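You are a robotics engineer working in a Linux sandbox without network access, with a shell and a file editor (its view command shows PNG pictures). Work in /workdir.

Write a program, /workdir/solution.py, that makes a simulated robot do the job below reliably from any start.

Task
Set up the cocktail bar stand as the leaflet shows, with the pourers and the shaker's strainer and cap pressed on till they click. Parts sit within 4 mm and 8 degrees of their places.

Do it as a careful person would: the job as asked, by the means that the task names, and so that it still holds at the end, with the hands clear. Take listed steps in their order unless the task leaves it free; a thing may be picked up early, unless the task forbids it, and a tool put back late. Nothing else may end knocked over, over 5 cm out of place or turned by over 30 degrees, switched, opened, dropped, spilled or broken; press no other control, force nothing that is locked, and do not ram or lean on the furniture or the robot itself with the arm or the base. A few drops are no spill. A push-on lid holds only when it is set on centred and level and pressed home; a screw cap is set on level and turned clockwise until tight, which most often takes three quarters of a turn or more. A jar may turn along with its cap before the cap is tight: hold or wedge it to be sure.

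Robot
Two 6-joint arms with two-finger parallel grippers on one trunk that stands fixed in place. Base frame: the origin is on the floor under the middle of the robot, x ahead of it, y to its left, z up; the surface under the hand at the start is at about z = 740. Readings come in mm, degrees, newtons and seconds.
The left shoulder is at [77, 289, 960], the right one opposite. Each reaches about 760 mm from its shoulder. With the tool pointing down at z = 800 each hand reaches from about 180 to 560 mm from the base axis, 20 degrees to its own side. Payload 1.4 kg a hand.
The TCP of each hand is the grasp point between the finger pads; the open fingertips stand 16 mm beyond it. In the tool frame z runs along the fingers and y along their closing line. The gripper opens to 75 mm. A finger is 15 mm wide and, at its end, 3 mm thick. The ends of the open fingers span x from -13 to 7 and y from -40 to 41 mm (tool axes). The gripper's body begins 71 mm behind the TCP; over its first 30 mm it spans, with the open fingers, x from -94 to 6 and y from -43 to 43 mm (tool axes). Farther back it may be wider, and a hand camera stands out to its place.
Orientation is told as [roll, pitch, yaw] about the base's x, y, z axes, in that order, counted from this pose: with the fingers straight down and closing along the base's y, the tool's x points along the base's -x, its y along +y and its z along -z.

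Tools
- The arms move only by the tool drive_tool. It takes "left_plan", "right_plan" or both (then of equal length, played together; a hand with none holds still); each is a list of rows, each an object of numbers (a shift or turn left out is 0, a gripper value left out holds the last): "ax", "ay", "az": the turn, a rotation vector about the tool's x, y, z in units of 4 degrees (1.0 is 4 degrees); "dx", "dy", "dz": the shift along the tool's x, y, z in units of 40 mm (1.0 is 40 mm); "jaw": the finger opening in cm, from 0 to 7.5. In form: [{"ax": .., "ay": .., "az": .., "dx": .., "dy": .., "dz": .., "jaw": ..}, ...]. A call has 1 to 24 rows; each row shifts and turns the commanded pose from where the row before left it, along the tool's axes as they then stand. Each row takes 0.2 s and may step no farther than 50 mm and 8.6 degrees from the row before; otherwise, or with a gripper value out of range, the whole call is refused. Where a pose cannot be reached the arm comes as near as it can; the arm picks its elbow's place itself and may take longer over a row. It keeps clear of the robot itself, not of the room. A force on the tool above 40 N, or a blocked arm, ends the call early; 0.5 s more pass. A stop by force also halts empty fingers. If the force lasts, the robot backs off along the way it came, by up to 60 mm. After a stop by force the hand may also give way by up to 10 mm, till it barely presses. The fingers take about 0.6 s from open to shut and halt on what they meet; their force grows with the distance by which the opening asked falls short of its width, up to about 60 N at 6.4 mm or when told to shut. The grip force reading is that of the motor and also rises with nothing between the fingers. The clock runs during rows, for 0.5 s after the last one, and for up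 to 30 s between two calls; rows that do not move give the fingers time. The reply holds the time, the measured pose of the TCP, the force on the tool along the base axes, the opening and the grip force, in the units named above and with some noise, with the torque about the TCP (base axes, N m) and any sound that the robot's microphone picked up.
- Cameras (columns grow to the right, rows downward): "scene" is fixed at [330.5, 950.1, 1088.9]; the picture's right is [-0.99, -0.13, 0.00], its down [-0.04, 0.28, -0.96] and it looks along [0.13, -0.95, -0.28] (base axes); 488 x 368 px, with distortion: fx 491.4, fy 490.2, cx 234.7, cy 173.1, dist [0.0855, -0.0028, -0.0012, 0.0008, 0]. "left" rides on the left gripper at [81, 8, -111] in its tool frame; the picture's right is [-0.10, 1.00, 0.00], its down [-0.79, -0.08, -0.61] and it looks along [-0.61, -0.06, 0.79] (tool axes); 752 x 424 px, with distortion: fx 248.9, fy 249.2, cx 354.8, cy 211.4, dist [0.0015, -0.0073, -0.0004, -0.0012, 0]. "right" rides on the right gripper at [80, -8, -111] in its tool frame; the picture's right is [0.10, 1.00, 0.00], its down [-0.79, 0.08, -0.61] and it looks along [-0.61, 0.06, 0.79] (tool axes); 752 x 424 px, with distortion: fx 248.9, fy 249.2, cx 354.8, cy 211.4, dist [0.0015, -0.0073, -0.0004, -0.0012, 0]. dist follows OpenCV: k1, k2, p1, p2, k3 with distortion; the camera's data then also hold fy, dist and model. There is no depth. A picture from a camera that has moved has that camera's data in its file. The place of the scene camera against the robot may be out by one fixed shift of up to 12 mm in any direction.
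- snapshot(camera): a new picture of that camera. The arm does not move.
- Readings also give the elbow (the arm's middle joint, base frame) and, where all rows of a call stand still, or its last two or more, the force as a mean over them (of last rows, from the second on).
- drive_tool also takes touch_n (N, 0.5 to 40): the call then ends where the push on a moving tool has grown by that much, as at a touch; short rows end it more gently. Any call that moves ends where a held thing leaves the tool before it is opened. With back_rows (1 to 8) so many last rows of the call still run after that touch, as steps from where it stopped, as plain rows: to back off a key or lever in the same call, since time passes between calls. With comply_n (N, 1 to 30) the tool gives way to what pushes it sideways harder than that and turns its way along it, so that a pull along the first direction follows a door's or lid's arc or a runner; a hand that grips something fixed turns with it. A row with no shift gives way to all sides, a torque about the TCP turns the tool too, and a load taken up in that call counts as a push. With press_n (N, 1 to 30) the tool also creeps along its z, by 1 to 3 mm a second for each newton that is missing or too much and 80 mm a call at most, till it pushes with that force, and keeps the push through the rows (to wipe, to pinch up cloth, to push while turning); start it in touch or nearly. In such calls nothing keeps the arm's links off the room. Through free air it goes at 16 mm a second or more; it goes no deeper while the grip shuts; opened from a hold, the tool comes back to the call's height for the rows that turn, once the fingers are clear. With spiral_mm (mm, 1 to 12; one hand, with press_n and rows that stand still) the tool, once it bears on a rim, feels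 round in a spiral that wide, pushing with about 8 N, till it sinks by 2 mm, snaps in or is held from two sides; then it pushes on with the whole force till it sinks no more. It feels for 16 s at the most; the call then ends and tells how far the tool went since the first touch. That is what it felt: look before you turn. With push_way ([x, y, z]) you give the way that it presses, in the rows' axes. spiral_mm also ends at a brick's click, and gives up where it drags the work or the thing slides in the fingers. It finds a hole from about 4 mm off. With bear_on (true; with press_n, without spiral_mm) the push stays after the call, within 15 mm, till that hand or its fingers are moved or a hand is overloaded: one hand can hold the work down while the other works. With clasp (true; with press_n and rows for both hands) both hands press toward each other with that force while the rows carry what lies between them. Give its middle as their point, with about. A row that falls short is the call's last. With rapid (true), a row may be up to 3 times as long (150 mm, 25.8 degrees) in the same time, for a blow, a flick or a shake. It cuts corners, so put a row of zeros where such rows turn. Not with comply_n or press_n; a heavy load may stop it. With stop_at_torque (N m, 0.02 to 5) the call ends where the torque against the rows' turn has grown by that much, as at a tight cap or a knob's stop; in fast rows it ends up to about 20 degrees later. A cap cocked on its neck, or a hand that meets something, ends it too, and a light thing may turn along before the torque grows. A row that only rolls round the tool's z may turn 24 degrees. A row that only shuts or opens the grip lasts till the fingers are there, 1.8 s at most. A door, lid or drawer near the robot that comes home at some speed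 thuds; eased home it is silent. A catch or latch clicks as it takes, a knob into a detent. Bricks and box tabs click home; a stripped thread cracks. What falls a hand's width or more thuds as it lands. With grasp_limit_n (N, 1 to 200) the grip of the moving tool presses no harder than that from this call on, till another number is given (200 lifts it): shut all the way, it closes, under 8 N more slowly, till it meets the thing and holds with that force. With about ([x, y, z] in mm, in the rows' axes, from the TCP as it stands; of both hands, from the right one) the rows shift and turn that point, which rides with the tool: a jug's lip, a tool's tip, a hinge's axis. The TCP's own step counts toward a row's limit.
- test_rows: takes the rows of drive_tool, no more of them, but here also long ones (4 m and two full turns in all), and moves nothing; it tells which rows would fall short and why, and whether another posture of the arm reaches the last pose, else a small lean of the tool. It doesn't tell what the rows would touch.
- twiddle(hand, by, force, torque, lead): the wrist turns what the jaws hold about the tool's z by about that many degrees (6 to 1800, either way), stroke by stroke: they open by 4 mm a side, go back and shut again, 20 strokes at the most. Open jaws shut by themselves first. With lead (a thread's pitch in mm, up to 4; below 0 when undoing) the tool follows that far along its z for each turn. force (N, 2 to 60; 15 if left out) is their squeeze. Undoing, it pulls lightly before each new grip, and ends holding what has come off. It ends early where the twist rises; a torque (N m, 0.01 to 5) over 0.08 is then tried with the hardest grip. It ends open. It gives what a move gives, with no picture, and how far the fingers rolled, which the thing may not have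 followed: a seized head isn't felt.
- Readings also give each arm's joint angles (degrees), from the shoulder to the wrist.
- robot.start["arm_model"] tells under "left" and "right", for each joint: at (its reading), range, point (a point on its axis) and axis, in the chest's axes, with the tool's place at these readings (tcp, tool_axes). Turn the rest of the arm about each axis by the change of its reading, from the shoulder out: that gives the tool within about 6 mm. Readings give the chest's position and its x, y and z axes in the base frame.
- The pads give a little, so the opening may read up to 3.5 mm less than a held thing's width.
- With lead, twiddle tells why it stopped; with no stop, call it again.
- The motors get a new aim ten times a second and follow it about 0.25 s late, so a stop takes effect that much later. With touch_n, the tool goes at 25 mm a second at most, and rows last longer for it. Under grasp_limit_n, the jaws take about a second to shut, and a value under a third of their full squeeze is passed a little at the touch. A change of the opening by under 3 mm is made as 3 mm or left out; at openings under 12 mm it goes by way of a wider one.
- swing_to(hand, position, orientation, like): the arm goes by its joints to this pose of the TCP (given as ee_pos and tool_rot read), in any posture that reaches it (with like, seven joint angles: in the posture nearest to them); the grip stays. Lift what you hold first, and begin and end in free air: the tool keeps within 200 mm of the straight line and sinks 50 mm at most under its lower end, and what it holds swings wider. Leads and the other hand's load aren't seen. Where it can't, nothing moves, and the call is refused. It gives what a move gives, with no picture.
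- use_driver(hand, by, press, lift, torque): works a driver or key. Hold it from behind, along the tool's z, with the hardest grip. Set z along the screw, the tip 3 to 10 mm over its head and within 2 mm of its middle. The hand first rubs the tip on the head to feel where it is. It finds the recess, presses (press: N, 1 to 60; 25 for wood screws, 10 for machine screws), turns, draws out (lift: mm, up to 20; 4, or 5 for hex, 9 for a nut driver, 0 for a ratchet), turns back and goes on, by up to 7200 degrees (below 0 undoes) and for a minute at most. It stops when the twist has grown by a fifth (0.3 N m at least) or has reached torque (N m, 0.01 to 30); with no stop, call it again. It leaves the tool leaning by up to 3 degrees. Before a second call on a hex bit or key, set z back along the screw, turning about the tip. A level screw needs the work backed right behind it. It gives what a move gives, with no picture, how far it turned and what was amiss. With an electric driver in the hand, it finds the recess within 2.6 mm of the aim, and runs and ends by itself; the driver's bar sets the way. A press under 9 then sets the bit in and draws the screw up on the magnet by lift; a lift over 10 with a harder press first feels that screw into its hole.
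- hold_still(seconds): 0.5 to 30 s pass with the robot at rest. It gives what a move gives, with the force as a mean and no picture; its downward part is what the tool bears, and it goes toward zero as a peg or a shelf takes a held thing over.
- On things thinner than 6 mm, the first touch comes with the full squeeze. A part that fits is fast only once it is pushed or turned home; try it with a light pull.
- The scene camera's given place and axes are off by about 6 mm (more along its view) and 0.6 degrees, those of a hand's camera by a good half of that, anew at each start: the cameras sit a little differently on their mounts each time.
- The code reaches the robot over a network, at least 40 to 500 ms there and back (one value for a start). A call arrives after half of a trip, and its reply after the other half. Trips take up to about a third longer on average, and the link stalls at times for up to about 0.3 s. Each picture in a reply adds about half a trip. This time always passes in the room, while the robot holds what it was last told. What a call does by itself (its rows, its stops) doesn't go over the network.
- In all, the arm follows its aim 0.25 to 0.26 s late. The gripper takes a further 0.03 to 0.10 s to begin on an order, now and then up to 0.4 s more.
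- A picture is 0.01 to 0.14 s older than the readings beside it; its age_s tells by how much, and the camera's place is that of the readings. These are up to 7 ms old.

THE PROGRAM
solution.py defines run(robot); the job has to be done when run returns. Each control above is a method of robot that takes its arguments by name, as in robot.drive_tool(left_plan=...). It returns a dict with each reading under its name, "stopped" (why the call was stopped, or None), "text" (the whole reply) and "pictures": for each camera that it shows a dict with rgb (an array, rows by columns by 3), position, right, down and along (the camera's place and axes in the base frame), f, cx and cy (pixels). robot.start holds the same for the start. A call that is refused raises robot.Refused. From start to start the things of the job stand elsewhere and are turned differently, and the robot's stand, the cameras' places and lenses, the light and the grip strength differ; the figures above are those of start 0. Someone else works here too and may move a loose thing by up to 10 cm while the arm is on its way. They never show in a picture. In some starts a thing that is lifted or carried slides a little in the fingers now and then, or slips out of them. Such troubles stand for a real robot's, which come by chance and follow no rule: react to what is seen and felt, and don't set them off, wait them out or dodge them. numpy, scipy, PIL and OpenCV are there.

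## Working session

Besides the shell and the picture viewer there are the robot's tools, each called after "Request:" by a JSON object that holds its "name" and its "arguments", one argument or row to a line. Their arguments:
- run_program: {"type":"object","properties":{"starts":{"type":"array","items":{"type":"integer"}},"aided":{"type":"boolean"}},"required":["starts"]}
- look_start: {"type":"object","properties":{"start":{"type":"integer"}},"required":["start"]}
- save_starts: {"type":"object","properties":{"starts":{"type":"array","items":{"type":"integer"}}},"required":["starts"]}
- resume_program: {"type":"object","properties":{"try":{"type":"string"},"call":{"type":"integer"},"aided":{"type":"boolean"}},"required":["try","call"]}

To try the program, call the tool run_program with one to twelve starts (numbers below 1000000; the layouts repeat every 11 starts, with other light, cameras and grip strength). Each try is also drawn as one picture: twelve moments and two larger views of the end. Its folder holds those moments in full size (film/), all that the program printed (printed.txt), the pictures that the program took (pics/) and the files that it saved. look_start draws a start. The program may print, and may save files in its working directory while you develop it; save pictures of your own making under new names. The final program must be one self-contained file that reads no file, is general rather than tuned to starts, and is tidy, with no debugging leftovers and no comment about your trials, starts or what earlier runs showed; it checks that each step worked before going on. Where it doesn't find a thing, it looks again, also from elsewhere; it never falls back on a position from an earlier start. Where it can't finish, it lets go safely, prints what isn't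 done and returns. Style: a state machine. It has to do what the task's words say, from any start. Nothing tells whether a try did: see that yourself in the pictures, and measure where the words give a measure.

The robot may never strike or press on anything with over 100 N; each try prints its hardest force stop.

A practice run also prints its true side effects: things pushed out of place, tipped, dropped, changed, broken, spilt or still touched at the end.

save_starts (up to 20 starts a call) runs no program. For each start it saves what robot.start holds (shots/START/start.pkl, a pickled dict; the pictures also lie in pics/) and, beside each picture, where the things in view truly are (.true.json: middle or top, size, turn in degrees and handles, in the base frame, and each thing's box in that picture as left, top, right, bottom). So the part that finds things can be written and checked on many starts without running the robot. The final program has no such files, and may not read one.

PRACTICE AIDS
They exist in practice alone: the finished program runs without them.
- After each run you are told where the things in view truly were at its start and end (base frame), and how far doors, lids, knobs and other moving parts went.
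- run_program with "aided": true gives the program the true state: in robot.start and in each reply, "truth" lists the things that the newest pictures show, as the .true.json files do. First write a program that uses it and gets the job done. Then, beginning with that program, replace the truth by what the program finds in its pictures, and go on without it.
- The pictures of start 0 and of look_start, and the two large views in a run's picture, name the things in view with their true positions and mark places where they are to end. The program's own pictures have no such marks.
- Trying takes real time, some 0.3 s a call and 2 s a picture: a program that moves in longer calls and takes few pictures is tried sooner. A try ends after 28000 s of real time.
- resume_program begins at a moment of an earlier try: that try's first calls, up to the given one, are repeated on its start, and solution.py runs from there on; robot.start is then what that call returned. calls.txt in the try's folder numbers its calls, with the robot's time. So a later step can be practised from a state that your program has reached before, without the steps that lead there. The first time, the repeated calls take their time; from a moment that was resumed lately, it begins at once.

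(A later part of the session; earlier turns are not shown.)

```bash
cd /workdir; cat dev/src/e_find.py dev/src/f_move.py dev/src/g_room.py
```

```text
# ---------------------------------------------------------------- finding the parts

CELL = 3


def view_weight(view, points):
    return view.shows(points) * np.minimum(300 / norm(points - view.eye), 1.3) ** 2


def floor_grid(area):
    """Points over ((x0, x1), (y0, y1)); x grows with the column and y with the row."""
    return np.mgrid[area[0][0]:area[0][1]:CELL, area[1][0]:area[1][1]:CELL, 0:1][..., 0].T.astype(np.float32)


def overhead(views, grid, wanted):
    """Maps of the grid, averaged over the views. `wanted` holds (level, colour); without colour it is the edges."""
    totals, weights = dict.fromkeys(wanted, 0.), {level: .3 for level, _ in wanted}
    for view in views:
        for level in weights:
            points = grid + np.float32(level * UP)
            pixels, weight = view.project(points), np.float32(view_weight(view, points))[..., None]
            weights[level] = weights[level] + weight
            for colour in {colour for at, colour in wanted if at == level}:
                image = sample(view.likeness(colour), pixels) if colour else edge_field(sample(view.contrast(), pixels))
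                totals[level, colour] = totals[level, colour] + weight * image
        view.cache.clear()
    return {key: total / weights[key[0]] for key, total in totals.items()}


def match_outline(field, points, ways):
    """How well level edges, given about their origin, fit an overhead edge map at each cell."""
    reach = int(np.abs(points[:, :2]).max() / CELL) + 2
    kernel = np.zeros((2 * reach + 1, 2 * reach + 1, 2), np.float32)
    column, row = (points[:, :2] / CELL).round().astype(int).T + reach
    np.add.at(kernel, (row, column), -doubled(ways) / len(points))
    return sum(cv2.filter2D(cv2.GaussianBlur(field[..., k], (0, 0), .6), -1, kernel[..., k]) for k in (0, 1))


def best_cell(grid, score_at, yaws):
    """The x, y and yaw with the highest score."""
    scores = np.array([score_at(yaw) for yaw in yaws])
    k, row, column = np.unravel_index(scores.argmax(), scores.shape)
    return *grid[row, column, :2], yaws[k]


def find_rack(views, stand):
    rack = Board(RACK_SIZE, RACK_HOLES)
    grid, level = floor_grid(((250, 800), (-700, 700))), TABLE + rack.thickness
    maps = overhead(views, grid, [(level, None), (level, 'pine')])
    pine = cv2.blur(maps[level, 'pine'], (25, 25)) * (stand.distance(grid + level * UP) > 35)
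    points, ways = rack.edges(UP)
    rack.put(*best_cell(grid, lambda yaw: pine ** .5 * match_outline(maps[level, None], points @ turn(-yaw * UP),
                                                                     ways @ turn(-yaw * UP)), np.radians(np.arange(-60, 61, 1.5))))
    return rack


def find_leaflet(views, stand):
    """The leaflet leans back behind the stand; its foot is where the table ends and paper begins."""
    grid = floor_grid(((stand.origin[0] + 50, 1000), (-700, 700)))
    paper = overhead(views, grid, [(TABLE, 'paper')])[TABLE, 'paper']
    patch = floor_grid(((-240, 241), (-240, 241)))

    def score_at(yaw):
        back, left = np.moveaxis(patch @ turn(yaw * UP), -1, 0)[:2]
        inside = (back > 0) & (np.abs(left) < LEAFLET_SIZE[1] / 2)
        return cv2.filter2D(paper, -1, np.float32((2. * inside - 1) * (np.abs(back) < 20) * (np.abs(left) < 235)))

    x, y, yaw = best_cell(grid, score_at, np.radians(np.arange(-30, 31, 2)))
    leaflet = Board(LEAFLET_SIZE, {})
    leaflet.axes = turn(yaw * UP) @ turn([0, LEAFLET_LEAN - np.pi / 2, 0])
    leaflet.origin = [x, y, TABLE] + leaflet.axes[:, 0] * leaflet.half[0]
    return leaflet


def likely_spots(views, searches, area, solids):
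    """For each (kind, lying) the places where the views agree on its colour and on its rim."""
    grid = floor_grid(area)
    levels = {(kind, lying): [round(z / 2) * 2 for z in (kind.lying(0, 0, 0) if lying else kind.standing(0, 0)).at(kind.heights)[:, 2]]
              for kind, lying in searches}
    wanted = [(level, kind.colour) for kind, lying in searches for level in levels[kind, lying]]
    maps = overhead(views, grid, wanted + [(levels[kind, lying][-1], None) for kind, lying in searches if kind.rim and not lying])
    spots = {}
    for kind, lying in searches:
        colour = np.mean([maps[level, kind.colour] for level in levels[kind, lying]], axis=0)
        score = cv2.GaussianBlur(colour, (0, 0), .3 + kind.shape.radius / 10)
        if kind.rim and not lying:
            out = heading(np.linspace(0, 2 * np.pi, 90, endpoint=False))
            score = (.3 + score) * match_outline(maps[levels[kind, lying][-1], None], kind.rim * out, np.cross(UP, out))
        else:
            score = score - .8 * cv2.GaussianBlur(colour, (0, 0), 3 + kind.shape.radius / 2)
        for solid in solids:
            score *= solid.distance(grid + (levels[kind, lying][0] if kind.floor > TABLE else TABLE + 12) * UP) > 5
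        peaks = (score == cv2.dilate(score, np.ones((9, 9)))) & (score > .02)
        spots[kind, lying] = grid[peaks][np.argsort(-score[peaks])[:5 + 2 * kind.count], :2]
    return spots


def find_parts(views, searches, area, solids):
    """Candidates (score, kind, body), best first, from colour and outline in several views."""
    trials = []
    for (kind, lying), spots in likely_spots(views, searches, area, solids).items():
        for x, y in spots:
            if lying:
                bodies = [kind.lying(x, y, yaw) for yaw in np.radians(np.arange(0, 360, 15))]
                trials += [(kind, body.moved(np.eye(3), (body.middle - body.at(np.mean(kind.heights))) * [1, 1, 0], 0))
                           for body in bodies]
            else:
                trials.append((kind, kind.standing(x, y)))
    if not trials:
        return []
    shifts = np.mgrid[-8:8.1:2, -8:8.1:2, 0:1].reshape(3, -1).T
    closeness = np.array([view_weight(view, np.array([body.at(np.max(kind.heights)) for kind, body in trials]))
                          for view in views])
    closeness *= closeness >= np.sort(closeness, axis=0)[-min(6, len(views))]
    totals, weights = np.zeros((len(trials), len(shifts))), np.full(len(trials), .4)
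    for view, close in zip(views, closeness):
        for k in np.flatnonzero(close):
            kind, body = trials[k]
            points, ways = body.edges(view.eye)
            seen = view.shows(points) & (points[:, 2] > TABLE + 25 * (kind.floor > TABLE and body.axis[2] > .5) - 5)
            if seen.sum() > 10:
                weight = close[k] * seen.mean()
                pixels = view.project(points[seen]) + (view.project(body.middle + shifts) - view.project(body.middle))[:, None]
                outline = dot(sample(view.edge_field(1.5), pixels), doubled(view.normals(points[seen], ways[seen]))).mean(1)
                colour = sample(view.likeness(kind.colour), view.project(body.at(kind.heights) + shifts[:, None])).mean((1, 2))
                totals[k] += weight * outline.clip(0) * (.3 + colour)
                weights[k] += weight
        view.cache.clear()
    scores = totals / weights[:, None]
    return sorted(((score.max(), kind, body.moved(np.eye(3), shifts[score.argmax()], 0))
                   for score, (kind, body) in zip(scores, trials)), key=lambda found: -found[0])


def find_label(views, bottle, colour, solids):
    """The bottle, facing the way in which its glass is covered by the label."""
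    angles = np.radians(np.arange(0, 360, 2))
    out = heading(angles) @ bottle.axes.T
    points = bottle.at([25, 28, 36, 49])[:, None] + bottle.shape.radius * out
    votes, weights = 0., .05
    for view in views:
        weight = view_weight(view, points) * (dot(out, unit(view.eye - points)) - .2).clip(0) ** 2
        weight[weight > 0] *= ~hidden_by(solids, view.eye, points[weight > 0])
        light = sample(view.rgb, view.project(points)) / view.wood
        hue = (light @ HUES)[..., 1:] / (light.mean(-1, keepdims=True) + .1)
        glass, paper = np.array(COLOURS[colour][:2]), np.array(COLOURS['label'][:2])
        votes += (weight * np.tanh(6 * (.4 - (hue - paper) @ (glass - paper) / norm(glass - paper) ** 2))).sum(0)
        weights += weight.sum(0)
    cover = np.tanh((LABEL_REACH - np.abs(wrap(angles[:, None] - angles))) / .05)
    score = cover @ (votes / weights) + .02 * np.cos(angles[:, None] - angles) @ (1 / (1 + weights))
    return Body(bottle.shape, bottle.foot, bottle.axis, out[score.argmax()])


def fit_body(view, body, spread, pivot, hidden, blurs=(3, 2, 1.2)):
    """Fit a part's outline in one view. Gives the body, what the view tells of its pose, and the share found."""
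    def edges(rotation, shift):
        points, ways = body.moved(rotation, shift, pivot).edges(view.eye)
        good = view.shows(points)
        good[good] = ~hidden(points[good])
        return points[good], ways[good]

    twist, information, found = fit_edges(view, edges, pivot, spread, blurs)
    return body.moved(turn(twist[:3]), twist[3:], pivot), information, found


def spread_along(axes, turns, shifts):
    """A covariance of turn and shift, from their sizes along the columns of `axes`."""
    both = np.kron(np.eye(2), axes)
    return both @ np.diag(np.r_[turns, shifts] ** 2) @ both.T


# ---------------------------------------------------------------- driving an arm

class Trouble(Exception):
    """A step went wrong in a way that a fresh look and a new try may mend."""


class Arm:
    """One arm, driven by its joints: `aim` is what the motors are told, `read` is where they have got to."""

    STIFFNESS = np.array([80., 80., 80., 10., 10., 10.])

    def __init__(self, robot, side, calibration):
        self.robot, self.side, self.calibration = robot, side, calibration
        self.take(robot.start)
        self.aim, self.clicks = self.read, 0
        # Each joint trails its aim by a bias, plus its friction in the way it last moved. Both are learnt.
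        self.trail = np.radians([(0, .3), (-.3, 1.3), (-.2, .5), (0, .7), (0, .7), (0, .5)])
        self.trail_doubt = np.radians([.1, .4, .25, .25, .2, .2])[:, None, None] ** 2 * np.eye(2)

    def take(self, reply):
        self.reply = reply
        self.read = inverse(self.side, np.array(reply[f'{self.side}_ee_pos']), read_axes(reply[f'{self.side}_tool_rot']))
        self.opening = reply[f'{self.side}_width']

    def tool(self, read):
        return self.calibration.tool(self.side, self.calibration.flexed(self.side, read))

    def joints_for(self, tcp, axes):
        return self.calibration.joints_for(self.side, tcp, axes)

    @property
    def pose(self):
        return self.calibration.tool(self.side, self.calibration.flexed(self.side, self.read, self.aim - self.read))

    def look(self):
        picture = self.robot.snapshot(camera=self.side)['pictures'][self.side]
        place, axes = self.calibration.told_mount[self.side]
        axes = picture_axes(picture) @ axes.T
        self.read = inverse(self.side, np.array(picture['position']) - axes @ place, axes)
        view = View(picture, self.side, self.calibration.flexed(self.side, self.read, self.aim - self.read), self.opening)
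        self.calibration.pose_view(view)
        view.mask_hand(*self.calibration.mount[self.side])
        view.learn_wood()
        return view

    def rest(self):
        """Make the present reading the aim, which also makes the aim known after a call that ended early."""
        tcp, axes, _ = forward(self.side, self.read)
        self.aim = self.read
        self.take(self.robot.swing_to(hand=self.side, position=tcp.tolist(), like=self.reply[f'{self.side}_joint angles'],
                                      orientation=Rotation.from_matrix(axes @ FINGERS_DOWN).as_euler('xyz', True).tolist()))

    def paced(self, path, step):
        """The path cut into rows of at most `step` mm, and of as much turn as suits that."""
        tcp, axes, _ = forward(self.side, path)
        lengths = np.maximum(norm(np.diff(tcp, axis=0)), 330 * norm(turn_of(axes[:-1].transpose(0, 2, 1) @ axes[1:])))
        along = np.r_[0, np.cumsum(lengths + 1e-6)]
        marks = np.linspace(0, along[-1], int(along[-1] / step) + 2)[1:]
        return np.column_stack([np.interp(marks, along, joint) for joint in path.T])

    def drive(self, aims, jaw=None, **options):
        """Play one row for each aim."""
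        aims = np.vstack([self.paced(np.array(pair), 44) for pair in zip([self.aim, *aims], aims)])
        tcp, axes, _ = forward(self.side, np.vstack([self.aim, aims]))
        back = axes[:-1].transpose(0, 2, 1)
        steps = np.c_[apply(back, np.diff(tcp, axis=0)) / 40, np.degrees(turn_of(back @ axes[1:])) / 4]
        rows = [dict(zip(('dx', 'dy', 'dz', 'ax', 'ay', 'az'), step)) for step in steps.tolist()]
        if jaw is not None:
            rows[0]['jaw'] = float(np.clip(jaw, 0, 75)) / 10
        for first in range(0, len(rows), 24):
            self.take(self.robot.drive_tool(**{f'{self.side}_plan': rows[first:first + 24]}, **options))
            self.clicks += 'click' in self.reply['text']
            why = self.reply['stopped'] or next((key for key in self.reply if 'reach' in key), None)
            if why:
                self.rest()
                raise Trouble(f'the {self.side} arm stopped: {why}')
        self.aim = aims[-1]

    def set_jaw(self, opening, **options):
        self.drive([self.aim], opening, **options)

    def with_friction(self, path):
        """The aims that make the joints follow `path`, and the way in which each joint moved last."""
        bias, friction = self.trail.T
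        way, aims = np.clip((self.aim - self.read - bias) / friction, -1, 1), []
        for before, now in zip([self.read, *path], path):
            way = np.clip(way + (now - before) / .002, -1, 1)
            aims.append(now + bias + way * friction)
        return aims, way

    def learn_friction(self, way, moved):
        for k in np.flatnonzero(moved & (np.abs(way) == 1)):
            row, doubt = np.array([1., way[k]]), self.trail_doubt[k] + np.diag([.001, .0005]) ** 2
            gain = doubt @ row / (row @ doubt @ row + .005 ** 2)
            self.trail[k] += gain * np.clip(self.aim[k] - self.read[k] - row @ self.trail[k], -.012, .012)
            self.trail_doubt[k] = doubt - np.outer(gain, row @ doubt)
        self.trail[:, 1] = self.trail[:, 1].clip(.003, .045)

    def follow(self, corners, step, jaw=None, free=True):
        """Go by the joints through the corners, easing into each. `free` says that nothing will be touched."""
        path, before = [], self.read
        for start, end in zip([self.read, *corners], corners):
            rows = self.paced(start + np.linspace(0, 1, 20)[:, None] * (end - start), step)
            path += [*rows[:-1], end + .25 * (np.vstack([start, rows])[-2] - end), end]
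        self.trace(np.array(path), jaw, free)

    def loading(self, force, point):
        """How far the aims must lie beyond the joints for `point` of the tool to push with `force`."""
        return force @ self.jacobian(point)[:3] / 1000 / self.STIFFNESS

    def trace(self, path, jaw=None, free=True, load=0.):
        if not joint_room(path).min() > -1:
            raise Trouble(f'a move is out of the {self.side} arm\'s reach')
        aims, way = self.with_friction(path)
        aims = np.array(aims) + load
        before = np.vstack([self.read, path])[max(len(path) - 4, 0)]
        self.drive(aims, jaw)
        if free:
            self.learn_friction(way, way * (self.read - before) > .01)

    def line(self, tcp, axes, step, pivot=np.zeros(3)):
        """Readings along a straight move of `pivot`, a point in the tool's frame."""
        start, start_axes = self.tool(self.read)
        rotation = turn_of(axes @ start_axes.T)
        first, last = start + start_axes @ pivot, tcp + axes @ pivot
        share = np.linspace(0, 1, int(max(norm(last - first), 200 * norm(rotation)) / step) + 2)[1:, None]
        axes = turn(share * rotation) @ start_axes
        return self.joints_for(first + share * (last - first) - axes @ pivot, axes)

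    def slide(self, tcp, axes, step=8, jaw=None, free=True, pivot=np.zeros(3)):
        self.trace(self.line(tcp, axes, step, pivot), jaw, free)

    def lift(self, height, step=8):
        tcp, axes = self.tool(self.read)
        self.slide(tcp + height * UP, axes, step, free=False)

    def jacobian(self, point):
        """How a point of the tool shifts (mm) and the tool turns with each joint."""
        tcp, axes, _ = forward(self.side, self.read + 1e-5 * np.eye(7, 6))
        place = tcp + axes @ point
        return np.c_[place[:6] - place[6], turn_of(axes[:6] @ axes[6].T)].T / 1e-5

    def settle(self, tcp, axes, point=np.zeros(3), within=(1., 1., 2., .03, .03, .03), tries=8):
        """Nudge the joints until `point` of the tool is where this pose has it. Gives what is left, in tolerances."""
        for count in range(tries + 1):
            now, now_axes = self.pose
            error = np.r_[tcp + axes @ point - now - now_axes @ point, turn_of(axes @ now_axes.T)] / within
            if norm(error) < 1 or count == tries:
                return norm(error)
            slope = self.jacobian(point) / np.array(within)[:, None]
            # Few joints should move, since each one that does may slip too far.
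            choices = []
            for moving in np.mgrid[(slice(2),) * 6].reshape(6, -1).T[1:]:
                used = slope * moving
                change = np.linalg.solve(used.T @ used + np.eye(6) / .03 ** 2, used.T @ error)
                choices.append((norm(error - used @ change) ** 2 + ((used * self.SLIP) ** 2).sum(), change))
            change = min(choices, key=lambda choice: choice[0])[1]
            bias, friction = self.trail.T
            way, lag = np.sign(change), self.aim - self.read - bias
            self.drive([self.read + bias + np.where(way, way * np.maximum(way * lag, .85 * friction) + .8 * change, .8 * lag)])

    SLIP = np.radians([.08, .15, .2, .15, .1, .1])


# ---------------------------------------------------------------- keeping clear

PLATFORM = Board((400, 840, 70), {}).put(-40, 0, 0, floor=788)
ARM_POSTS = [Body(Shape([(0, 60), (170, 60)]), arm_base(side) - 105 * UP) for side in SIGN]
FAR = 40.


def clearance(solids, side, joints, tcp, axes, balls):
    """For each pose, the least distance (up to FAR) from the hand's balls to the solids, and to the table."""
    links = forward(side, joints)[2][:, 1:]
    centres = np.concatenate([tcp[:, None] + balls[:, :3] @ axes.transpose(0, 2, 1), links], 1)
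    radii = np.r_[balls[:, 3], 48, 42]
    gaps = np.full(len(tcp), FAR)
    for solid in solids:
        pose, ball = np.nonzero(((centres - solid.middle) ** 2).sum(-1) < (solid.reach + FAR + radii) ** 2)
        np.minimum.at(gaps, pose, solid.distance(centres[pose, ball]) - radii[ball])
    return gaps, (centres[..., 2] - radii).min(1) - TABLE


def find_path(arm, goal, solids, balls, held=None):
    """Corners of a joint path that keeps clear, with a margin that grows away from its ends."""
    ends = np.array([arm.read, goal])
    end_tcp, end_axes = arm.tool(ends)
    end_gaps = np.minimum(*clearance(solids, arm.side, ends, end_tcp, end_axes, balls))

    def cost(paths):
        share = np.linspace(0, 1, 36 // (paths.shape[1] - 1) + 1)[1:, None]
        joints = (paths[:, :-1, None] * (1 - share) + paths[:, 1:, None] * share).reshape(-1, 6)
        tcp, axes = arm.tool(joints)
        wanted = (end_gaps - 1 + .25 * norm(tcp[:, None] - end_tcp)).min(1).clip(None, 30)
        short = (wanted - np.minimum(*clearance(solids, arm.side, joints, tcp, axes, balls))).clip(0)
        if held is not None:
            short += 100 * ((end_axes @ held.axis)[:, 2].min() - .1 - (axes @ held.axis)[:, 2]).clip(0)
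        short = short.reshape(len(paths), -1)
        return short.max(1) + short.mean(1), norm(np.diff(paths, axis=1) * [1, 1, 1, .5, .5, .3]).sum(1)

    best, (least, _) = ends, cost(ends[None])
    least = least[0]
    mean, spread = np.array([[0, 0, 60., 0]] * 2), np.array([[40, 40, 50, .15]] * 2)
    for _ in range(6):
        if least < 1:
            break
        offsets = mean + spread * RNG.normal(size=(50, 2, 4))
        axes = turn((offsets[..., 3:] * end_axes[:, :, 1]).reshape(-1, 3)).reshape(-1, 2, 3, 3) @ end_axes
        corners = arm.joints_for(end_tcp + offsets[..., :3], axes)
        good = joint_room(corners).min(1) > 2
        if not good.any():
            mean, spread = .7 * mean, 1.2 * spread
            continue
        paths = np.array([[ends[0], *pair, ends[1]] for pair in corners[good]])
        short, length = cost(paths)
        order = np.argsort(short + length)
        if short[order[0]] < least:
            best, least = paths[order[0]], short[order[0]]
        mean = offsets[good][order[:5]].mean(0)
    if least > 15:
        raise Trouble(f'no clear way for the {arm.side} arm')
    return best[1:]
```

```bash
cd /workdir; cat dev/src/h_plan.py dev/src/i_world.py dev/src/j_handle.py
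```

```text
# ---------------------------------------------------------------- choosing how to hold a part

SPINS = turn(np.radians(np.arange(0, 360, 10))[:, None] * UP)


class Grip:
    """A way to hold a part: the part in the tool's frame, its width between the pads, and a penalty."""

    def __init__(self, held, width, penalty, spare=9.):
        self.held, self.width, self.penalty = held, width, penalty
        self.opening = min(width + 2 * spare, 75)
        self.balls = hand_balls(self.opening)

    def poses(self, body, spins=SPINS):
        """The tool's poses that hold `body` so, for each spin about the body's axis."""
        axes = body.axes @ spins @ self.held.axes.T
        return body.foot - axes @ self.held.foot, axes


def side_grip(shape, height, lean, penalty, pad=(-3., 0., 7.), spare=9.):
    """The pads on the part's sides at `height`, the fingers leaning by `lean` degrees from its axis."""
    down = np.array([np.sin(np.radians(lean)), 0, np.cos(np.radians(lean))])
    width = 2 * shape.radius_at(height + np.arange(-8, 9)).max()
    return Grip(Body(shape, pad + height * down, -down, np.cross([0, 1, 0], down)), width, penalty, spare)


def end_grip(shape, sign, depth, penalty):
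    """The pads on the two ends of a short part."""
    axis = np.array([0., sign, 0.])
    return Grip(Body(shape, [-1, 0, depth] - axis * shape.length / 2, axis, (1, 0, 0)), shape.length, penalty)


class Spot:
    """Where a part is or may be put: its body there, and how far it must rise to be free."""

    def __init__(self, body, rise, hole=None, penalty=0.):
        self.body, self.rise, self.hole, self.penalty = body, rise, hole, penalty


def hover_height(spot, grip):
    """How far the open hand must rise from its grip to be above the part."""
    top = (spot.body.at([0, spot.body.shape.length])[:, 2] + spot.body.shape.radius * norm(spot.body.axis[:2])).max()
    return np.maximum(top - grip.poses(spot.body)[0][:, 2] + 28, 30)


def stance_costs(arm, grip, spot, solids, spins=SPINS):
    """For each spin, how awkward it is for the arm to take or leave a part at a spot; infinite where it can't."""
    tcp, axes = grip.poses(spot.body, spins)
    rise = np.maximum(hover_height(spot, grip).min(), spot.rise)
    tcp, axes = tcp + np.array([0, .35, 1])[:, None, None] * rise * UP, np.array([axes] * 3)
    joints = arm.joints_for(tcp, axes)
    room = joint_room(joints).min(0)
    good = (room > 3) & (axes[0, :, 2, 2] < -.15)
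    costs = np.full(len(good), np.inf)
    if good.any():
        gap, height = clearance(solids, arm.side, joints[:, good].reshape(-1, 6), tcp[:, good].reshape(-1, 3),
                                axes[:, good].reshape(-1, 3, 3), grip.balls)
        gap, height = gap.reshape(3, -1).min(0), height.reshape(3, -1).min(0)
        posture = (joints[0, good, 4] / 1.) ** 2 + (joints[0, good, 5] / 1.8) ** 2 + 30 * axes[0, good, 2, 1] ** 2
        costs[good] = np.where((gap > 2) & (height > 1), 12 / room[good] + 12 / gap.clip(1) + posture, np.inf)
    return costs + grip.penalty / 2 + spot.penalty / 2


class Route:
    """The cheapest chain of picks and puts that gets a part to its seat, by way of spare spots if need be."""

    STEP = 8.

    def __init__(self, arms, grips, spots, solids, labelled):
        """The first spot is the seat. A labelled part must face the same way as the seat's body does."""
        self.ways = [(arm, grip) for arm in arms for grip in grips]
        self.spots, self.solids = spots, solids
        costs = np.array([self.table(spot) for spot in spots])
        turns = np.arange(len(SPINS))
        self.plus, self.minus = (turns[:, None] + turns) % len(turns), (turns[:, None] - turns) % len(turns)
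        # to_go[spot, k]: the cost from a part at that spot with its front at spin k; in_hand[way, k] likewise.
        self.to_go = np.full((len(spots), len(turns)), np.inf)
        self.to_go[0, :1 if labelled else None] = 0
        for _ in range(4):
            self.in_hand = (costs[:, :, None] + self.to_go[:, None, self.plus]).min((0, 3))
            self.to_go[1:] = self.STEP + (costs[1:, :, None] + self.in_hand[:, self.minus]).min((1, 3))

    def table(self, spot):
        return np.array([stance_costs(arm, grip, spot, self.solids) for arm, grip in self.ways])

    def first_pick(self, spot, noise=0.):
        """Cost, arm, grip and spin for taking the part where it is."""
        costs = self.table(spot) + self.in_hand[:, self.minus[0]]
        way, spin = np.unravel_index((costs + noise * RNG.random(costs.shape)).argmin(), costs.shape)
        return costs[way, spin], *self.ways[way], SPINS[spin]

    def next_put(self, arm, grip):
        """Cost, spot and spin for a part that is held by `grip`, whose front is the part's."""
        costs = np.array([stance_costs(arm, grip, spot, self.solids) for spot in self.spots]) + self.to_go
        spot, spin = np.unravel_index(costs.argmin(), costs.shape)
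        return costs[spot, spin], self.spots[spot], SPINS[spin]


# ---------------------------------------------------------------- what the robot knows of the table

# Tool poses of the left arm (x, y, z, yaw, lean), high above all parts; the right arm's are their mirror images.
PARK = (230, 540, 990, 20, 10)
FIRST_LOOKS = [(420, 520, 960, -20, 12), (560, 230, 965, -25, 25), (440, 300, 950, -75, 0), (440, 120, 960, -10, 12),
               (400, 40, 960, 45, 20), (270, 60, 970, -20, 0), (330, 200, 990, -20, 35), (280, 300, 950, -60, -10)]
OPEN_HAND = hand_balls(75)


def own_pose(side, x, y, z, yaw, lean):
    return np.array([x, SIGN[side] * y, z], float), tool_axes(SIGN[side] * np.radians(yaw), np.radians(lean))


class Part:
    """A part that has been found. `seat` names the step whose place it has taken."""

    def __init__(self, kind, body):
        self.kind, self.body, self.seat = kind, body, None


class World:
    def __init__(self, robot):
        self.stand = Board(STAND_SIZE, STAND_HOLES, STAND_RINGS)
        self.calibration = Calibration(robot.start, self.stand)
        self.arms = [Arm(robot, side, self.calibration) for side in SIGN]
        self.boards, self.parts, self.lenses = [], [], {}
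        self.active = self.area = None

    def solids(self, but=None):
        return self.boards + [part.body for part in self.parts if part is not but]

    def obstacles(self, but=None):
        return self.solids(but) + [PLATFORM] + ARM_POSTS

    def use(self, arm):
        """Only one arm is over the table at a time."""
        if self.active not in (None, arm):
            self.travel(self.active, *own_pose(self.active.side, *PARK), jaw=75)
        self.active = arm

    def travel(self, arm, tcp, axes, part=None, held=None, jaw=None):
        """Go to a pose by a clear way. `held` is `part` in the tool's frame."""
        self.use(arm)
        balls = hand_balls(max(arm.opening, jaw or 0))
        if held is not None:
            balls = np.vstack([balls, held.balls()])
        arm.follow(find_path(arm, arm.joints_for(tcp, axes), self.obstacles(part), balls, held), 40 if held is None else 24, jaw)

    # ------------------------------------------------------------ looking

    def sight_stand(self, view, also=()):
        solids = self.solids() + list(also)
        return self.calibration.sight_stand(view, lambda eye, points: hidden_by(solids[1:], eye, points))

    def viewpoints(self, targets, count, earlier=(), distances=(190, 280), arms=None, sides=None):
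        """Arms and tool poses that together show the target points best, given the earlier views."""
        choices = []
        for arm in arms or self.arms:
            aim = targets[RNG.integers(len(targets), size=1500)]
            yaw = np.arctan2(*(aim - arm_base(arm.side)).T[1::-1]) + RNG.uniform(-1.9, 1.9, len(aim))
            axes = tool_axes(yaw, RNG.uniform(-.2, .8, len(aim)))
            eye = aim - RNG.uniform(*distances, (len(aim), 1)) * (axes @ unit(np.array([-.27, 0, 1])))
            place, mount = self.calibration.mount[arm.side]
            tcp = eye - axes @ place
            joints = arm.joints_for(tcp, axes)
            good = np.flatnonzero((joint_room(joints) > 4) & (sides is None or sides(eye)))[:200]
            good = good[np.minimum(*clearance(self.obstacles(), arm.side, joints[good], tcp[good], axes[good], OPEN_HAND)) > 30]
            good = good[~hidden_by(self.solids(), eye[good], aim[good] + 32 * unit(eye - aim)[good])]
            for k in good:
                lens = self.lenses[arm.side]
                lens.eye, lens.axes = eye[k], axes[k] @ mount
                choices.append((arm, tcp[k], axes[k], eye[k], view_weight(lens, targets)))
        if not choices:
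            return []
        eyes, weights = np.array([choice[3] for choice in choices]), np.array([choice[4] for choice in choices])
        cover = sum((view_weight(view, targets) for view in earlier), np.full(len(targets), .5))
        worth, chosen = np.array([1 + .2 * (choice[0] is self.active) for choice in choices]), []
        for _ in range(count):
            best = (worth * (1 / cover - 1 / (cover + weights)).sum(1)).argmax()
            chosen.append(choices[best][:3])
            cover = cover + weights[best]
            worth *= np.minimum(norm(eyes - eyes[best]) / 120, 1)
        return sorted(chosen, key=lambda choice: (choice[0] is not self.active, choice[0].side, choice[1][1] * -SIGN[choice[0].side]))

    def look_at(self, targets, count, **options):
        views = []
        for arm, tcp, axes in self.viewpoints(targets, count, **options):
            self.travel(arm, tcp, axes, jaw=75)
            views.append(arm.look())
        return views

    def calibrate(self, views):
        """Learn from each view that shows the stand, beginning with those that show it best."""
        def shown(view):
            points = self.stand.edges(view.eye)[0]
            return (view.shows(points) / norm(points - view.eye)).sum()

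        rest = sorted(views, key=shown, reverse=True)
        for _ in range(2):
            for view in list(rest):
                if self.sight_stand(view):
                    self.calibration.update(3 if len(self.calibration.sightings[view.side]) < 3 else 1)
                    rest.remove(view)
                view.cache.clear()
        self.calibration.update()
        for view in views:
            self.calibration.pose_view(view)

    def survey(self):
        """Learn the arms' errors, and find the stand, the rack, the leaflet and the parts."""
        views = []
        self.use(self.arms[1])
        for arm in self.arms:
            arm.rest()
        for arm in self.arms:
            for pose in FIRST_LOOKS:
                self.travel(arm, *own_pose(arm.side, *pose), jaw=75)
                views.append(arm.look())
            self.calibration.fit_mount(views[-len(FIRST_LOOKS):])
            for view in views[-len(FIRST_LOOKS):]:
                view.mask_hand(*self.calibration.mount[arm.side])
                self.calibration.pose_view(view)
            self.lenses[arm.side] = copy.copy(views[-1])
        self.calibration.guess_stand(views)
        self.calibrate(views)
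        if min(map(len, self.calibration.sightings.values())) < 3:
            raise Trouble('the stand was not found')
        self.boards = [self.stand, find_rack(views, self.stand), find_leaflet(views, self.stand)]
        self.area = (170, 800), tuple(self.stand.origin[1] + np.array([-620, 620]))
        cells = self.free_cells(self.area, 24)
        more = self.look_at(cells, 14, earlier=views, distances=(260, 330), sides=lambda eye: eye[:, 2] > 1000)
        self.calibrate(more)
        self.find(KINDS.values(), views + more, self.area)
        return views + more

    def free_cells(self, area, step):
        """Points just over the table in front of the leaflet."""
        cells = np.mgrid[slice(*area[0], step), slice(*area[1], step), TABLE + 15:TABLE + 16].reshape(3, -1).T
        reach = np.min([norm(cells - arm_base(side)) for side in SIGN], axis=0)
        return cells[(reach < 740) & (self.boards[2].local(cells)[:, 2] > 10 - 200 * (np.abs(self.boards[2].local(cells)[:, 1]) > 220))]

    def missing(self, kind):
        return kind.count - sum(part.kind is kind for part in self.parts)

    def find(self, kinds, views, area, fallen=False, share=.5):
        """Add the parts of these kinds that the views show, as long as some are missing."""
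        searches = [(kind, lying) for kind in kinds for lying in (False, True) if fallen or lying == kind.lies]
        for score, kind, body in sorted(find_parts(views, searches, area, self.boards), key=lambda found: -found[0] / found[1].sure):
            balls = body.balls()[:, :3]
            free = all(solid.distance(balls[balls[:, 2] > TABLE + 26 * (kind.floor > TABLE)]).min(initial=9) > 0
                       for solid in self.solids())
            behind = self.boards[2].local(body.foot)[2] < 0 and abs(self.boards[2].local(body.foot)[1]) < 220
            if self.missing(kind) and score > share * kind.sure and free and not behind:
                if kind.shape.labelled:
                    body = find_label(views, body, kind.colour, self.solids())
                self.parts.append(Part(kind, body))
                self.parts[-1].score = score


# ---------------------------------------------------------------- picking up

def side_grips(shape, height, leans, best=15, **options):
    return [side_grip(shape, height, lean, ((lean - best) / 22) ** 2, **options) for lean in leans]


LOW_PAD = (-1., 0., 10.)
GRIPS = {BOTTLE: side_grips(BOTTLE, 42, (0, 10, 20, 30, 40, 47)),
         JAR: side_grips(JAR, 42, (0, 10, 20, 30, 40, 47)),
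         TIN: side_grips(TIN, 84, (0, 10, 20, 30, 40)) + side_grips(TIN, 65, (47,)),
         JIGGER: side_grips(JIGGER, 46, (0, 10, 20, 30, 40, 47)),
         STRAINER: side_grips(STRAINER, 40, (0, 10, 20, 30, 40), pad=LOW_PAD),
         CAP: side_grips(CAP, 14, (0, 10, 20, 30, 40), pad=LOW_PAD),
         MUDDLER: side_grips(MUDDLER, 129, (0, 10, 20, 30, 38)),
         STIRRER: side_grips(STIRRER, 140.5, (0, 10, 20, 30, 38)),
         PICK: side_grips(PICK, 80, (0, 10, 20, 30, 40, 50), spare=7),
         POURER: side_grips(POURER, 17.5, (62, 70, 78), best=66, pad=(-3., 0., 10.), spare=8)
         + side_grips(POURER, 17.5, (90, 105, 120, 135), best=100, pad=LOW_PAD, spare=8)
         + [end_grip(POURER, sign, 10, 6) for sign in (1, -1)]}
PADS = np.array([-3., 0., 7.])


def refit_loose(world, part, view):
    """Where a resting part is in a close view, and how well its outline was found there."""
    body, solids = part.body, world.solids(part)
    standing = body.axis[2] > .7
    tilt = .03 if standing and part.kind.floor > TABLE else .004 if standing else .02
    spread = spread_along(np.eye(3), [tilt, tilt, .15], [4, 4, .7])
    pivot = body.at(np.max(part.kind.heights))
    return fit_body(view, body, spread, pivot, lambda points: hidden_by(solids, view.eye, points), (4, 3, 2, 1.2))


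def refit_held(world, arm, held, view, loose=1.):
    """Where a part sits in the hand, in the tool's frame."""
    tcp, axes = world.calibration.tool(arm.side, view.joints)
    view = view.like(view.rgb)
    view.eye, view.axes = world.calibration.mount[arm.side]
    solids = world.solids()

    def hidden(points):
        return behind_hand(view.opening, view.eye, points)

    spread = spread_along(np.eye(3), loose * np.array([.02, .06, .02]), loose * np.array([2., .6, 2.]))
    return fit_body(view, held, spread, PADS, hidden, (3, 2, 1.2))
```

```bash
cd /workdir; cat dev/harness.py dev/use.sh dev/x1.py dev/x2.py dev/x4.py dev/ov.py dev/build.py dev/tr.py
```

```text
import sys,os,pickle,time,traceback
sys.path.insert(0,'/workdir/dev')
from sol import *
import sol
np.set_printoptions(precision=1,suppress=True,linewidth=170)
class Proxy:
    def __init__(s,robot): s._r=robot;s.n=0;s.start=robot.start;s.Refused=robot.Refused;s.log=[];s.truth={};s.clock=0;s.note(robot.start)
    def note(s,r):
        s.clock=r.get('clock',s.clock);s.last_truth=r.get('truth') or getattr(s,'last_truth',None)
    def __getattr__(s,k):
        if k.startswith('_'): raise AttributeError(k)
        f=getattr(s._r,k)
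        def call(**kw):
            s.n+=1;r=f(**kw);s.note(r)
            if k!='snapshot':
                ex={a:b for a,b in r.items() if b and not any(w in a for w in ('ee_pos','tool_rot','contact_force','wrist_torque','width','joint angles','elbow','chest','truth','text','pictures','clock','allow','gripper_force','mean'))}
                if ex: print('   ! call',s.n,k,ex)
            return r
        return call
class Pk(pickle.Pickler):
    def persistent_id(s,o):
        if isinstance(o,Proxy): return 'robot'
        if isinstance(o,Kind): return 'K'+o.name
        if isinstance(o,Shape): return next(('S'+k.name for k in KINDS.values() if k.shape is o),None)
def dump(o,name):
    with open(name,'wb') as f: Pk(f).dump(o)
def undump(name,robot=None):
    u=pickle.Unpickler(open(name,'rb'));u.persistent_load=lambda i: robot if i=='robot' else KINDS[i[1:]] if i[0]=='K' else KINDS[i[1:]].shape
    return u.load()
def checkpoint(R,o,tag):
    dump((R.n,o),f'cp_{tag}.pkl');print(f'CHECKPOINT {tag} call {R.n} clock {R.clock}')
def restore(R,run,tag):
    R.n,o=undump(f'/workdir/runs/{run}/cp_{tag}.pkl',R);return o
def keep(view,tag,**extra):
    v=copy.copy(view);v.cache={};v.__dict__.update(extra);os.makedirs('views',exist_ok=True);keep.n+=1
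    dump(v,f'views/{keep.n:03d}_{tag}.pkl')
keep.n=0
def tkind(n): return n.split()[0] if 'bottle' in n else n.split()[-1]
def truth_of(R,kind,near=None):
    L=[t for t in R.last_truth or [] if tkind(t['name'])==kind]
    if near is not None: L=sorted(L,key=lambda t:norm(np.array(t['centre'])-near))[:1]
    return [(t['centre'],'tilt',t['tilt'],'yaw',t['yaw'],t['foot_top_z']) for t in L]
#!/bin/bash
cd /workdir/dev && python3 build.py && python3 -c "import $1" && printf "import sys\nsys.path.insert(0,'/workdir/dev')\nfrom $1 import run\n# $(date)\n" > ../solution.py
from harness import *
def run(robot):
    R=Proxy(robot);W=World(R);t=time.process_time()
    V=W.survey();print('cpu',time.process_time()-t,'clock',R.clock,{s:len(x) for s,x in W.calibration.sightings.items()})
    print(' '.join(f'{p.kind.name}({p.body.middle[0]:.0f},{p.body.middle[1]:.0f}):{p.score/p.kind.sure:.1f}'+(f'/{np.degrees(np.arctan2(*p.body.front[1::-1]))+90:.0f}' if p.kind.shape.labelled else '') for p in W.parts))
    print('missing',[k.name for k in KINDS.values() if W.missing(k)])
    for a in W.arms: print(np.degrees(a.trail).T.round(2).tolist())
    for v in V: v.cache={}
    dump(V,'survey.pkl');checkpoint(R,W,'survey')
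from harness import *
def ang(R): return np.degrees(turn_of(R))
def perr(arm,tcp,axes,point=np.zeros(3)):
    p,A=arm.pose;return (p+A@point-tcp-axes@point).round(1),ang(A@axes.T).round(1)
def seat_body(W,name,shape,depth): return Body(shape,W.stand.hole(name)-depth*UP,UP,-W.stand.axes[:,0])
def pick(R,W,part,arm,grip,spin,rise=25,force=None):
    spot=Spot(part.body,rise)
    tcp,axes=grip.poses(part.body,spin);hover=hover_height(spot,grip).min()
    W.travel(arm,tcp+hover*UP,axes,jaw=grip.opening);print(' travel err',*perr(arm,tcp+hover*UP,axes))
    view=arm.look();b,info,found=refit_loose(W,part,view);print(' refit',b.middle-part.body.middle,ang(b.axes@part.body.axes.T),round(found,2),truth_of(R,part.kind.name,b.middle))
    keep(view,'pre_'+part.kind.name,body=b,was=part.body)
    tcp2,axes2=grip.poses(b);k=np.einsum('nij,ij->n',axes2,axes).argmax();tcp,axes=tcp2[k],axes2[k];part.body=b
    arm.slide(tcp+(hover-12)*UP,axes,4);print(' slide err',*perr(arm,tcp+(hover-12)*UP,axes))
    arm.slide(tcp+2*UP,axes,8);print(' down err',*perr(arm,tcp+2*UP,axes));n=R.n
    left=arm.settle(tcp,axes,PADS,(1.2,1.2,1.5,.025,.025,.04));print(' settle',R.n-n,*perr(arm,tcp,axes,PADS))
    before=arm.pose
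    arm.set_jaw(0,**({'grasp_limit_n':force} if force else {}));print(' closed',arm.opening,arm.reply[arm.side+'_gripper_force'],'moved',*perr(arm,*before))
    held=b.seen_from(*arm.pose);held=held.moved(shift=[0,-(held.foot+held.axis*((PADS-held.foot)@held.axis))[1],0])
    p,A=arm.pose;arm.lift(rise+10,6);print(' lift err',*perr(arm,p+(rise+10)*UP,A),arm.opening)
    view=arm.look();h,info,found=refit_held(W,arm,held,view);print(' held',h.foot,h.foot-held.foot,ang(h.axes@held.axes.T),round(found,2),truth_of(R,part.kind.name,b.middle))
    keep(view,'held_'+part.kind.name,held=h,was=held,mount=W.calibration.mount[arm.side])
    return Grip(h,grip.width,0)
def fetch(R,W,name,seat,labelled=False,**kw):
    part=[p for p in W.parts if p.kind.name==name][0];t=time.process_time()
    route=Route(W.arms,GRIPS[part.kind.shape],[seat],W.obstacles(part),labelled)
    cost,arm,grip,spin=route.first_pick(Spot(part.body,25));print(name,'cost',round(cost,1),arm.side,'lean',np.degrees(np.arctan2(-grip.held.axis[0],-grip.held.axis[2])).round(),'cpu',round(time.process_time()-t,2))
    grip=pick(R,W,part,arm,grip,spin,**kw)
    cost,spot,spin=route.next_put(arm,grip);print(' put cost',round(cost,1))
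    return part,arm,grip,spin
def run(robot):
    R=Proxy(robot);W=restore(R,'012_start4','survey')
    del W.parts[13]
    seat=Spot(seat_body(W,'red',BOTTLE,14),14)
    part,arm,grip,spin=fetch(R,W,'red',seat)
    tcp,axes=grip.poses(seat.body,spin)
    W.travel(arm,tcp+40*UP,axes,part,grip.held);print('travel err',*perr(arm,tcp+40*UP,axes))
    checkpoint(R,(W,part,arm,grip,spin,seat),'over')
    rng=np.random.default_rng(1)
    for k in range(8):
        o=np.r_[rng.normal(0,2,2),19];arm.slide(tcp+o,axes,4,pivot=grip.held.foot);e0=perr(arm,tcp+o,axes,grip.held.foot);n=R.n
        arm.settle(tcp+o,axes,grip.held.foot,(.5,.5,2,.03,.03,.05));print('slide',*e0,'settle',R.n-n,*perr(arm,tcp+o,axes,grip.held.foot))
        view=arm.look();keep(view,'over',held=grip.held,mount=W.calibration.mount[arm.side])
        arm.lift(8,4)
    # stiffness: the bottle on the rim
    o=np.array([-14,0,14.]);arm.slide(tcp+o+3*UP,axes,4);arm.settle(tcp+o+3*UP,axes,grip.held.foot)
    log=[]
    for d in (0,5,10,20,30,40,50,30,10):
        arm.drive([arm.joints_for(tcp+o-d*UP,axes)]*3);F=np.array(arm.reply['left_mean force']);log.append((arm.aim,arm.read,F,arm.reply['left_wrist_torque']))
        print(d,'F',F,arm.reply['left_wrist_torque'],'lag',np.degrees(arm.aim-arm.read).round(2),'JtF',(arm.jacobian(grip.held.foot)[:3].T@-F/1000).round(2).tolist(),*perr(arm,tcp+o,axes,grip.held.foot))
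    arm.rest();arm.lift(20);arm.look();print(truth_of(R,'stand'),truth_of(R,'red'))
    print(np.degrees(arm.trail).T.round(2).tolist())
from x2 import *
def foot(arm,held): p,A=arm.pose;return p+A@held.foot
def poses_along(arm,held,axes,mouth,u,keys):
    """keys: (rows, offset along u, height, tilt deg)"""
    keys=np.array(keys,float);t=np.cumsum(keys[:,0]);k=np.array([np.interp(np.arange(t[0],t[-1]+1),t,c) for c in keys.T[1:]]).T
    A=turn(np.radians(k[:,2:3])*np.cross(UP,u))@axes
    return arm.joints_for(mouth+k[:,:1]*u+k[:,1:2]*UP-A@held.foot,A),k
def attempt(R,arm,held,axes,mouth,tilt,back,drag,F,r=20,depth=14):
    u=unit(axes[:,0]*[1,1,0]);h=3+r*np.sin(np.radians(abs(tilt)))
    A=turn(np.radians(tilt)*np.cross(UP,u))@axes;p=mouth-back*u+h*UP-A@held.foot
    arm.slide(p,A,4,pivot=held.foot);arm.settle(p,A,held.foot,(1.,1.,2,.03,.03,.05),3);e=foot(arm,held)-mouth+back*u
    q,k=poses_along(arm,held,axes,mouth,u,[(0,-back,h,tilt,0),(3,-back,0,tilt,0),(2,-back,-1,tilt,F),(5,drag,-2,tilt,F),(5,drag,-4,0,F),(2,0,-6,0,F)])
    arm.trace(q[1:],free=False,load=k[1:,3:]*arm.loading(-UP,held.foot))
    f=foot(arm,held)-mouth;F1=np.array(arm.reply[arm.side+'_contact_force'])
    return e,f,F1
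def run(robot):
    R=Proxy(robot);W,part,arm,grip,spin,seat=restore(R,'014_start4','over');held=grip.held
    tcp,axes=grip.poses(seat.body,spin);mouth=W.stand.hole('red')+2*UP
    for tilt,back,drag,F in ((0,0,0,4),(8,3,8,4),(5,3,8,4),(8,3,8,7)):
        print('tilt',tilt,'back',back,'drag',drag,'F',F)
        for o in ((0,0),(2,0),(-2,0),(0,2),(0,-2),(3,3),(-3,-3)):
            o=np.r_[o,0.];e,f,F1=attempt(R,arm,held,axes,mouth+o,tilt,back,drag,F)
            print('  start',(e+o)[:2],'end',f+o,'IN' if f[2]<-5 else '--',F1)
            arm.drive([arm.read]);p,A=arm.pose;arm.slide(p+(12-f[2])*UP,A,4,free=False)
from dv import *
from harness import undump
import glob
def overlay(v,size=330,raw=False):
    if hasattr(v,'held'):
        w=v.like(v.rgb);w.eye,w.axes=v.mount;p,_=v.held.edges(w.eye);p=p[~behind_hand(v.opening,w.eye,p)];allp=w.project(v.held.balls()[:,:3])
    else: w=v;p,_=v.body.edges(v.eye);p=p[v.shows(p)];allp=w.project(v.body.balls()[:,:3])
    c=(allp.min(0)+allp.max(0))/2;r=int(max((allp.max(0)-allp.min(0)).max()/2+14,32));k=size/(2*r)
    M=np.array([[k,0,-k*(c[0]-r)],[0,k,-k*(c[1]-r)]]);im=cv2.warpAffine(((v.rgb/255.)**.75*255).astype(np.uint8),M,(size,size),flags=cv2.INTER_CUBIC)
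    if not raw:
        for u in w.project(p)*k+M[:,2]: cv2.circle(im,tuple((u*8).round().astype(int).tolist()),7,(0,255,255),-1,8,3)
        if hasattr(v,'marks'):
            for u in v.project(v.marks)*k+M[:,2]: cv2.circle(im,tuple((u*8).round().astype(int).tolist()),7,(255,0,255),-1,8,3)
    return up(im)
def views(run,pat='*'): return [(f.split('/')[-1][:-4],undump(f)) for f in sorted(glob.glob(f'/workdir/runs/{run}/views/*{pat}*.pkl'))]
if __name__=='__main__':
    L=[x for pat in sys.argv[2].split(',') for x in views(sys.argv[1],pat)];n=int(sys.argv[3]) if len(sys.argv)>3 else 12;raw='r' in sys.argv[4:];ims=[]
    for name,v in L[:n]:
        for r in ([True,False] if raw else [False]):
            im=overlay(v,raw=r);cv2.putText(im,name,(3,14),0,.45,(255,255,0));ims.append(im)
    jpg(grid(ims,4))
import glob,os
_s=''.join(open(f).read() for f in sorted(glob.glob('/workdir/dev/src/[a-z]_*.py')))
if not os.path.exists('/workdir/dev/sol.py') or open('/workdir/dev/sol.py').read()!=_s:
    open(f'/tmp/sol{os.getpid()}.py','w').write(_s);os.system(f'cp /tmp/sol{os.getpid()}.py /workdir/dev/.sol{os.getpid()} && mv /workdir/dev/.sol{os.getpid()} /workdir/dev/sol.py')
import json,glob
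for i in range(11):
    T={}
    for f in glob.glob(f'shots/{i}/pics/*.true.json'):
        for t in json.load(open(f))['things']:
            T[(t['name'],tuple(t['centre']))]=t
    print('---',i)
    for k in sorted(T): t=T[k]; print('  ',t['name'],t['centre'],t['size'],t['yaw'],t['tilt'],{a:b for a,b in t.items() if a not in('name','centre','size','yaw','tilt','box')})
```

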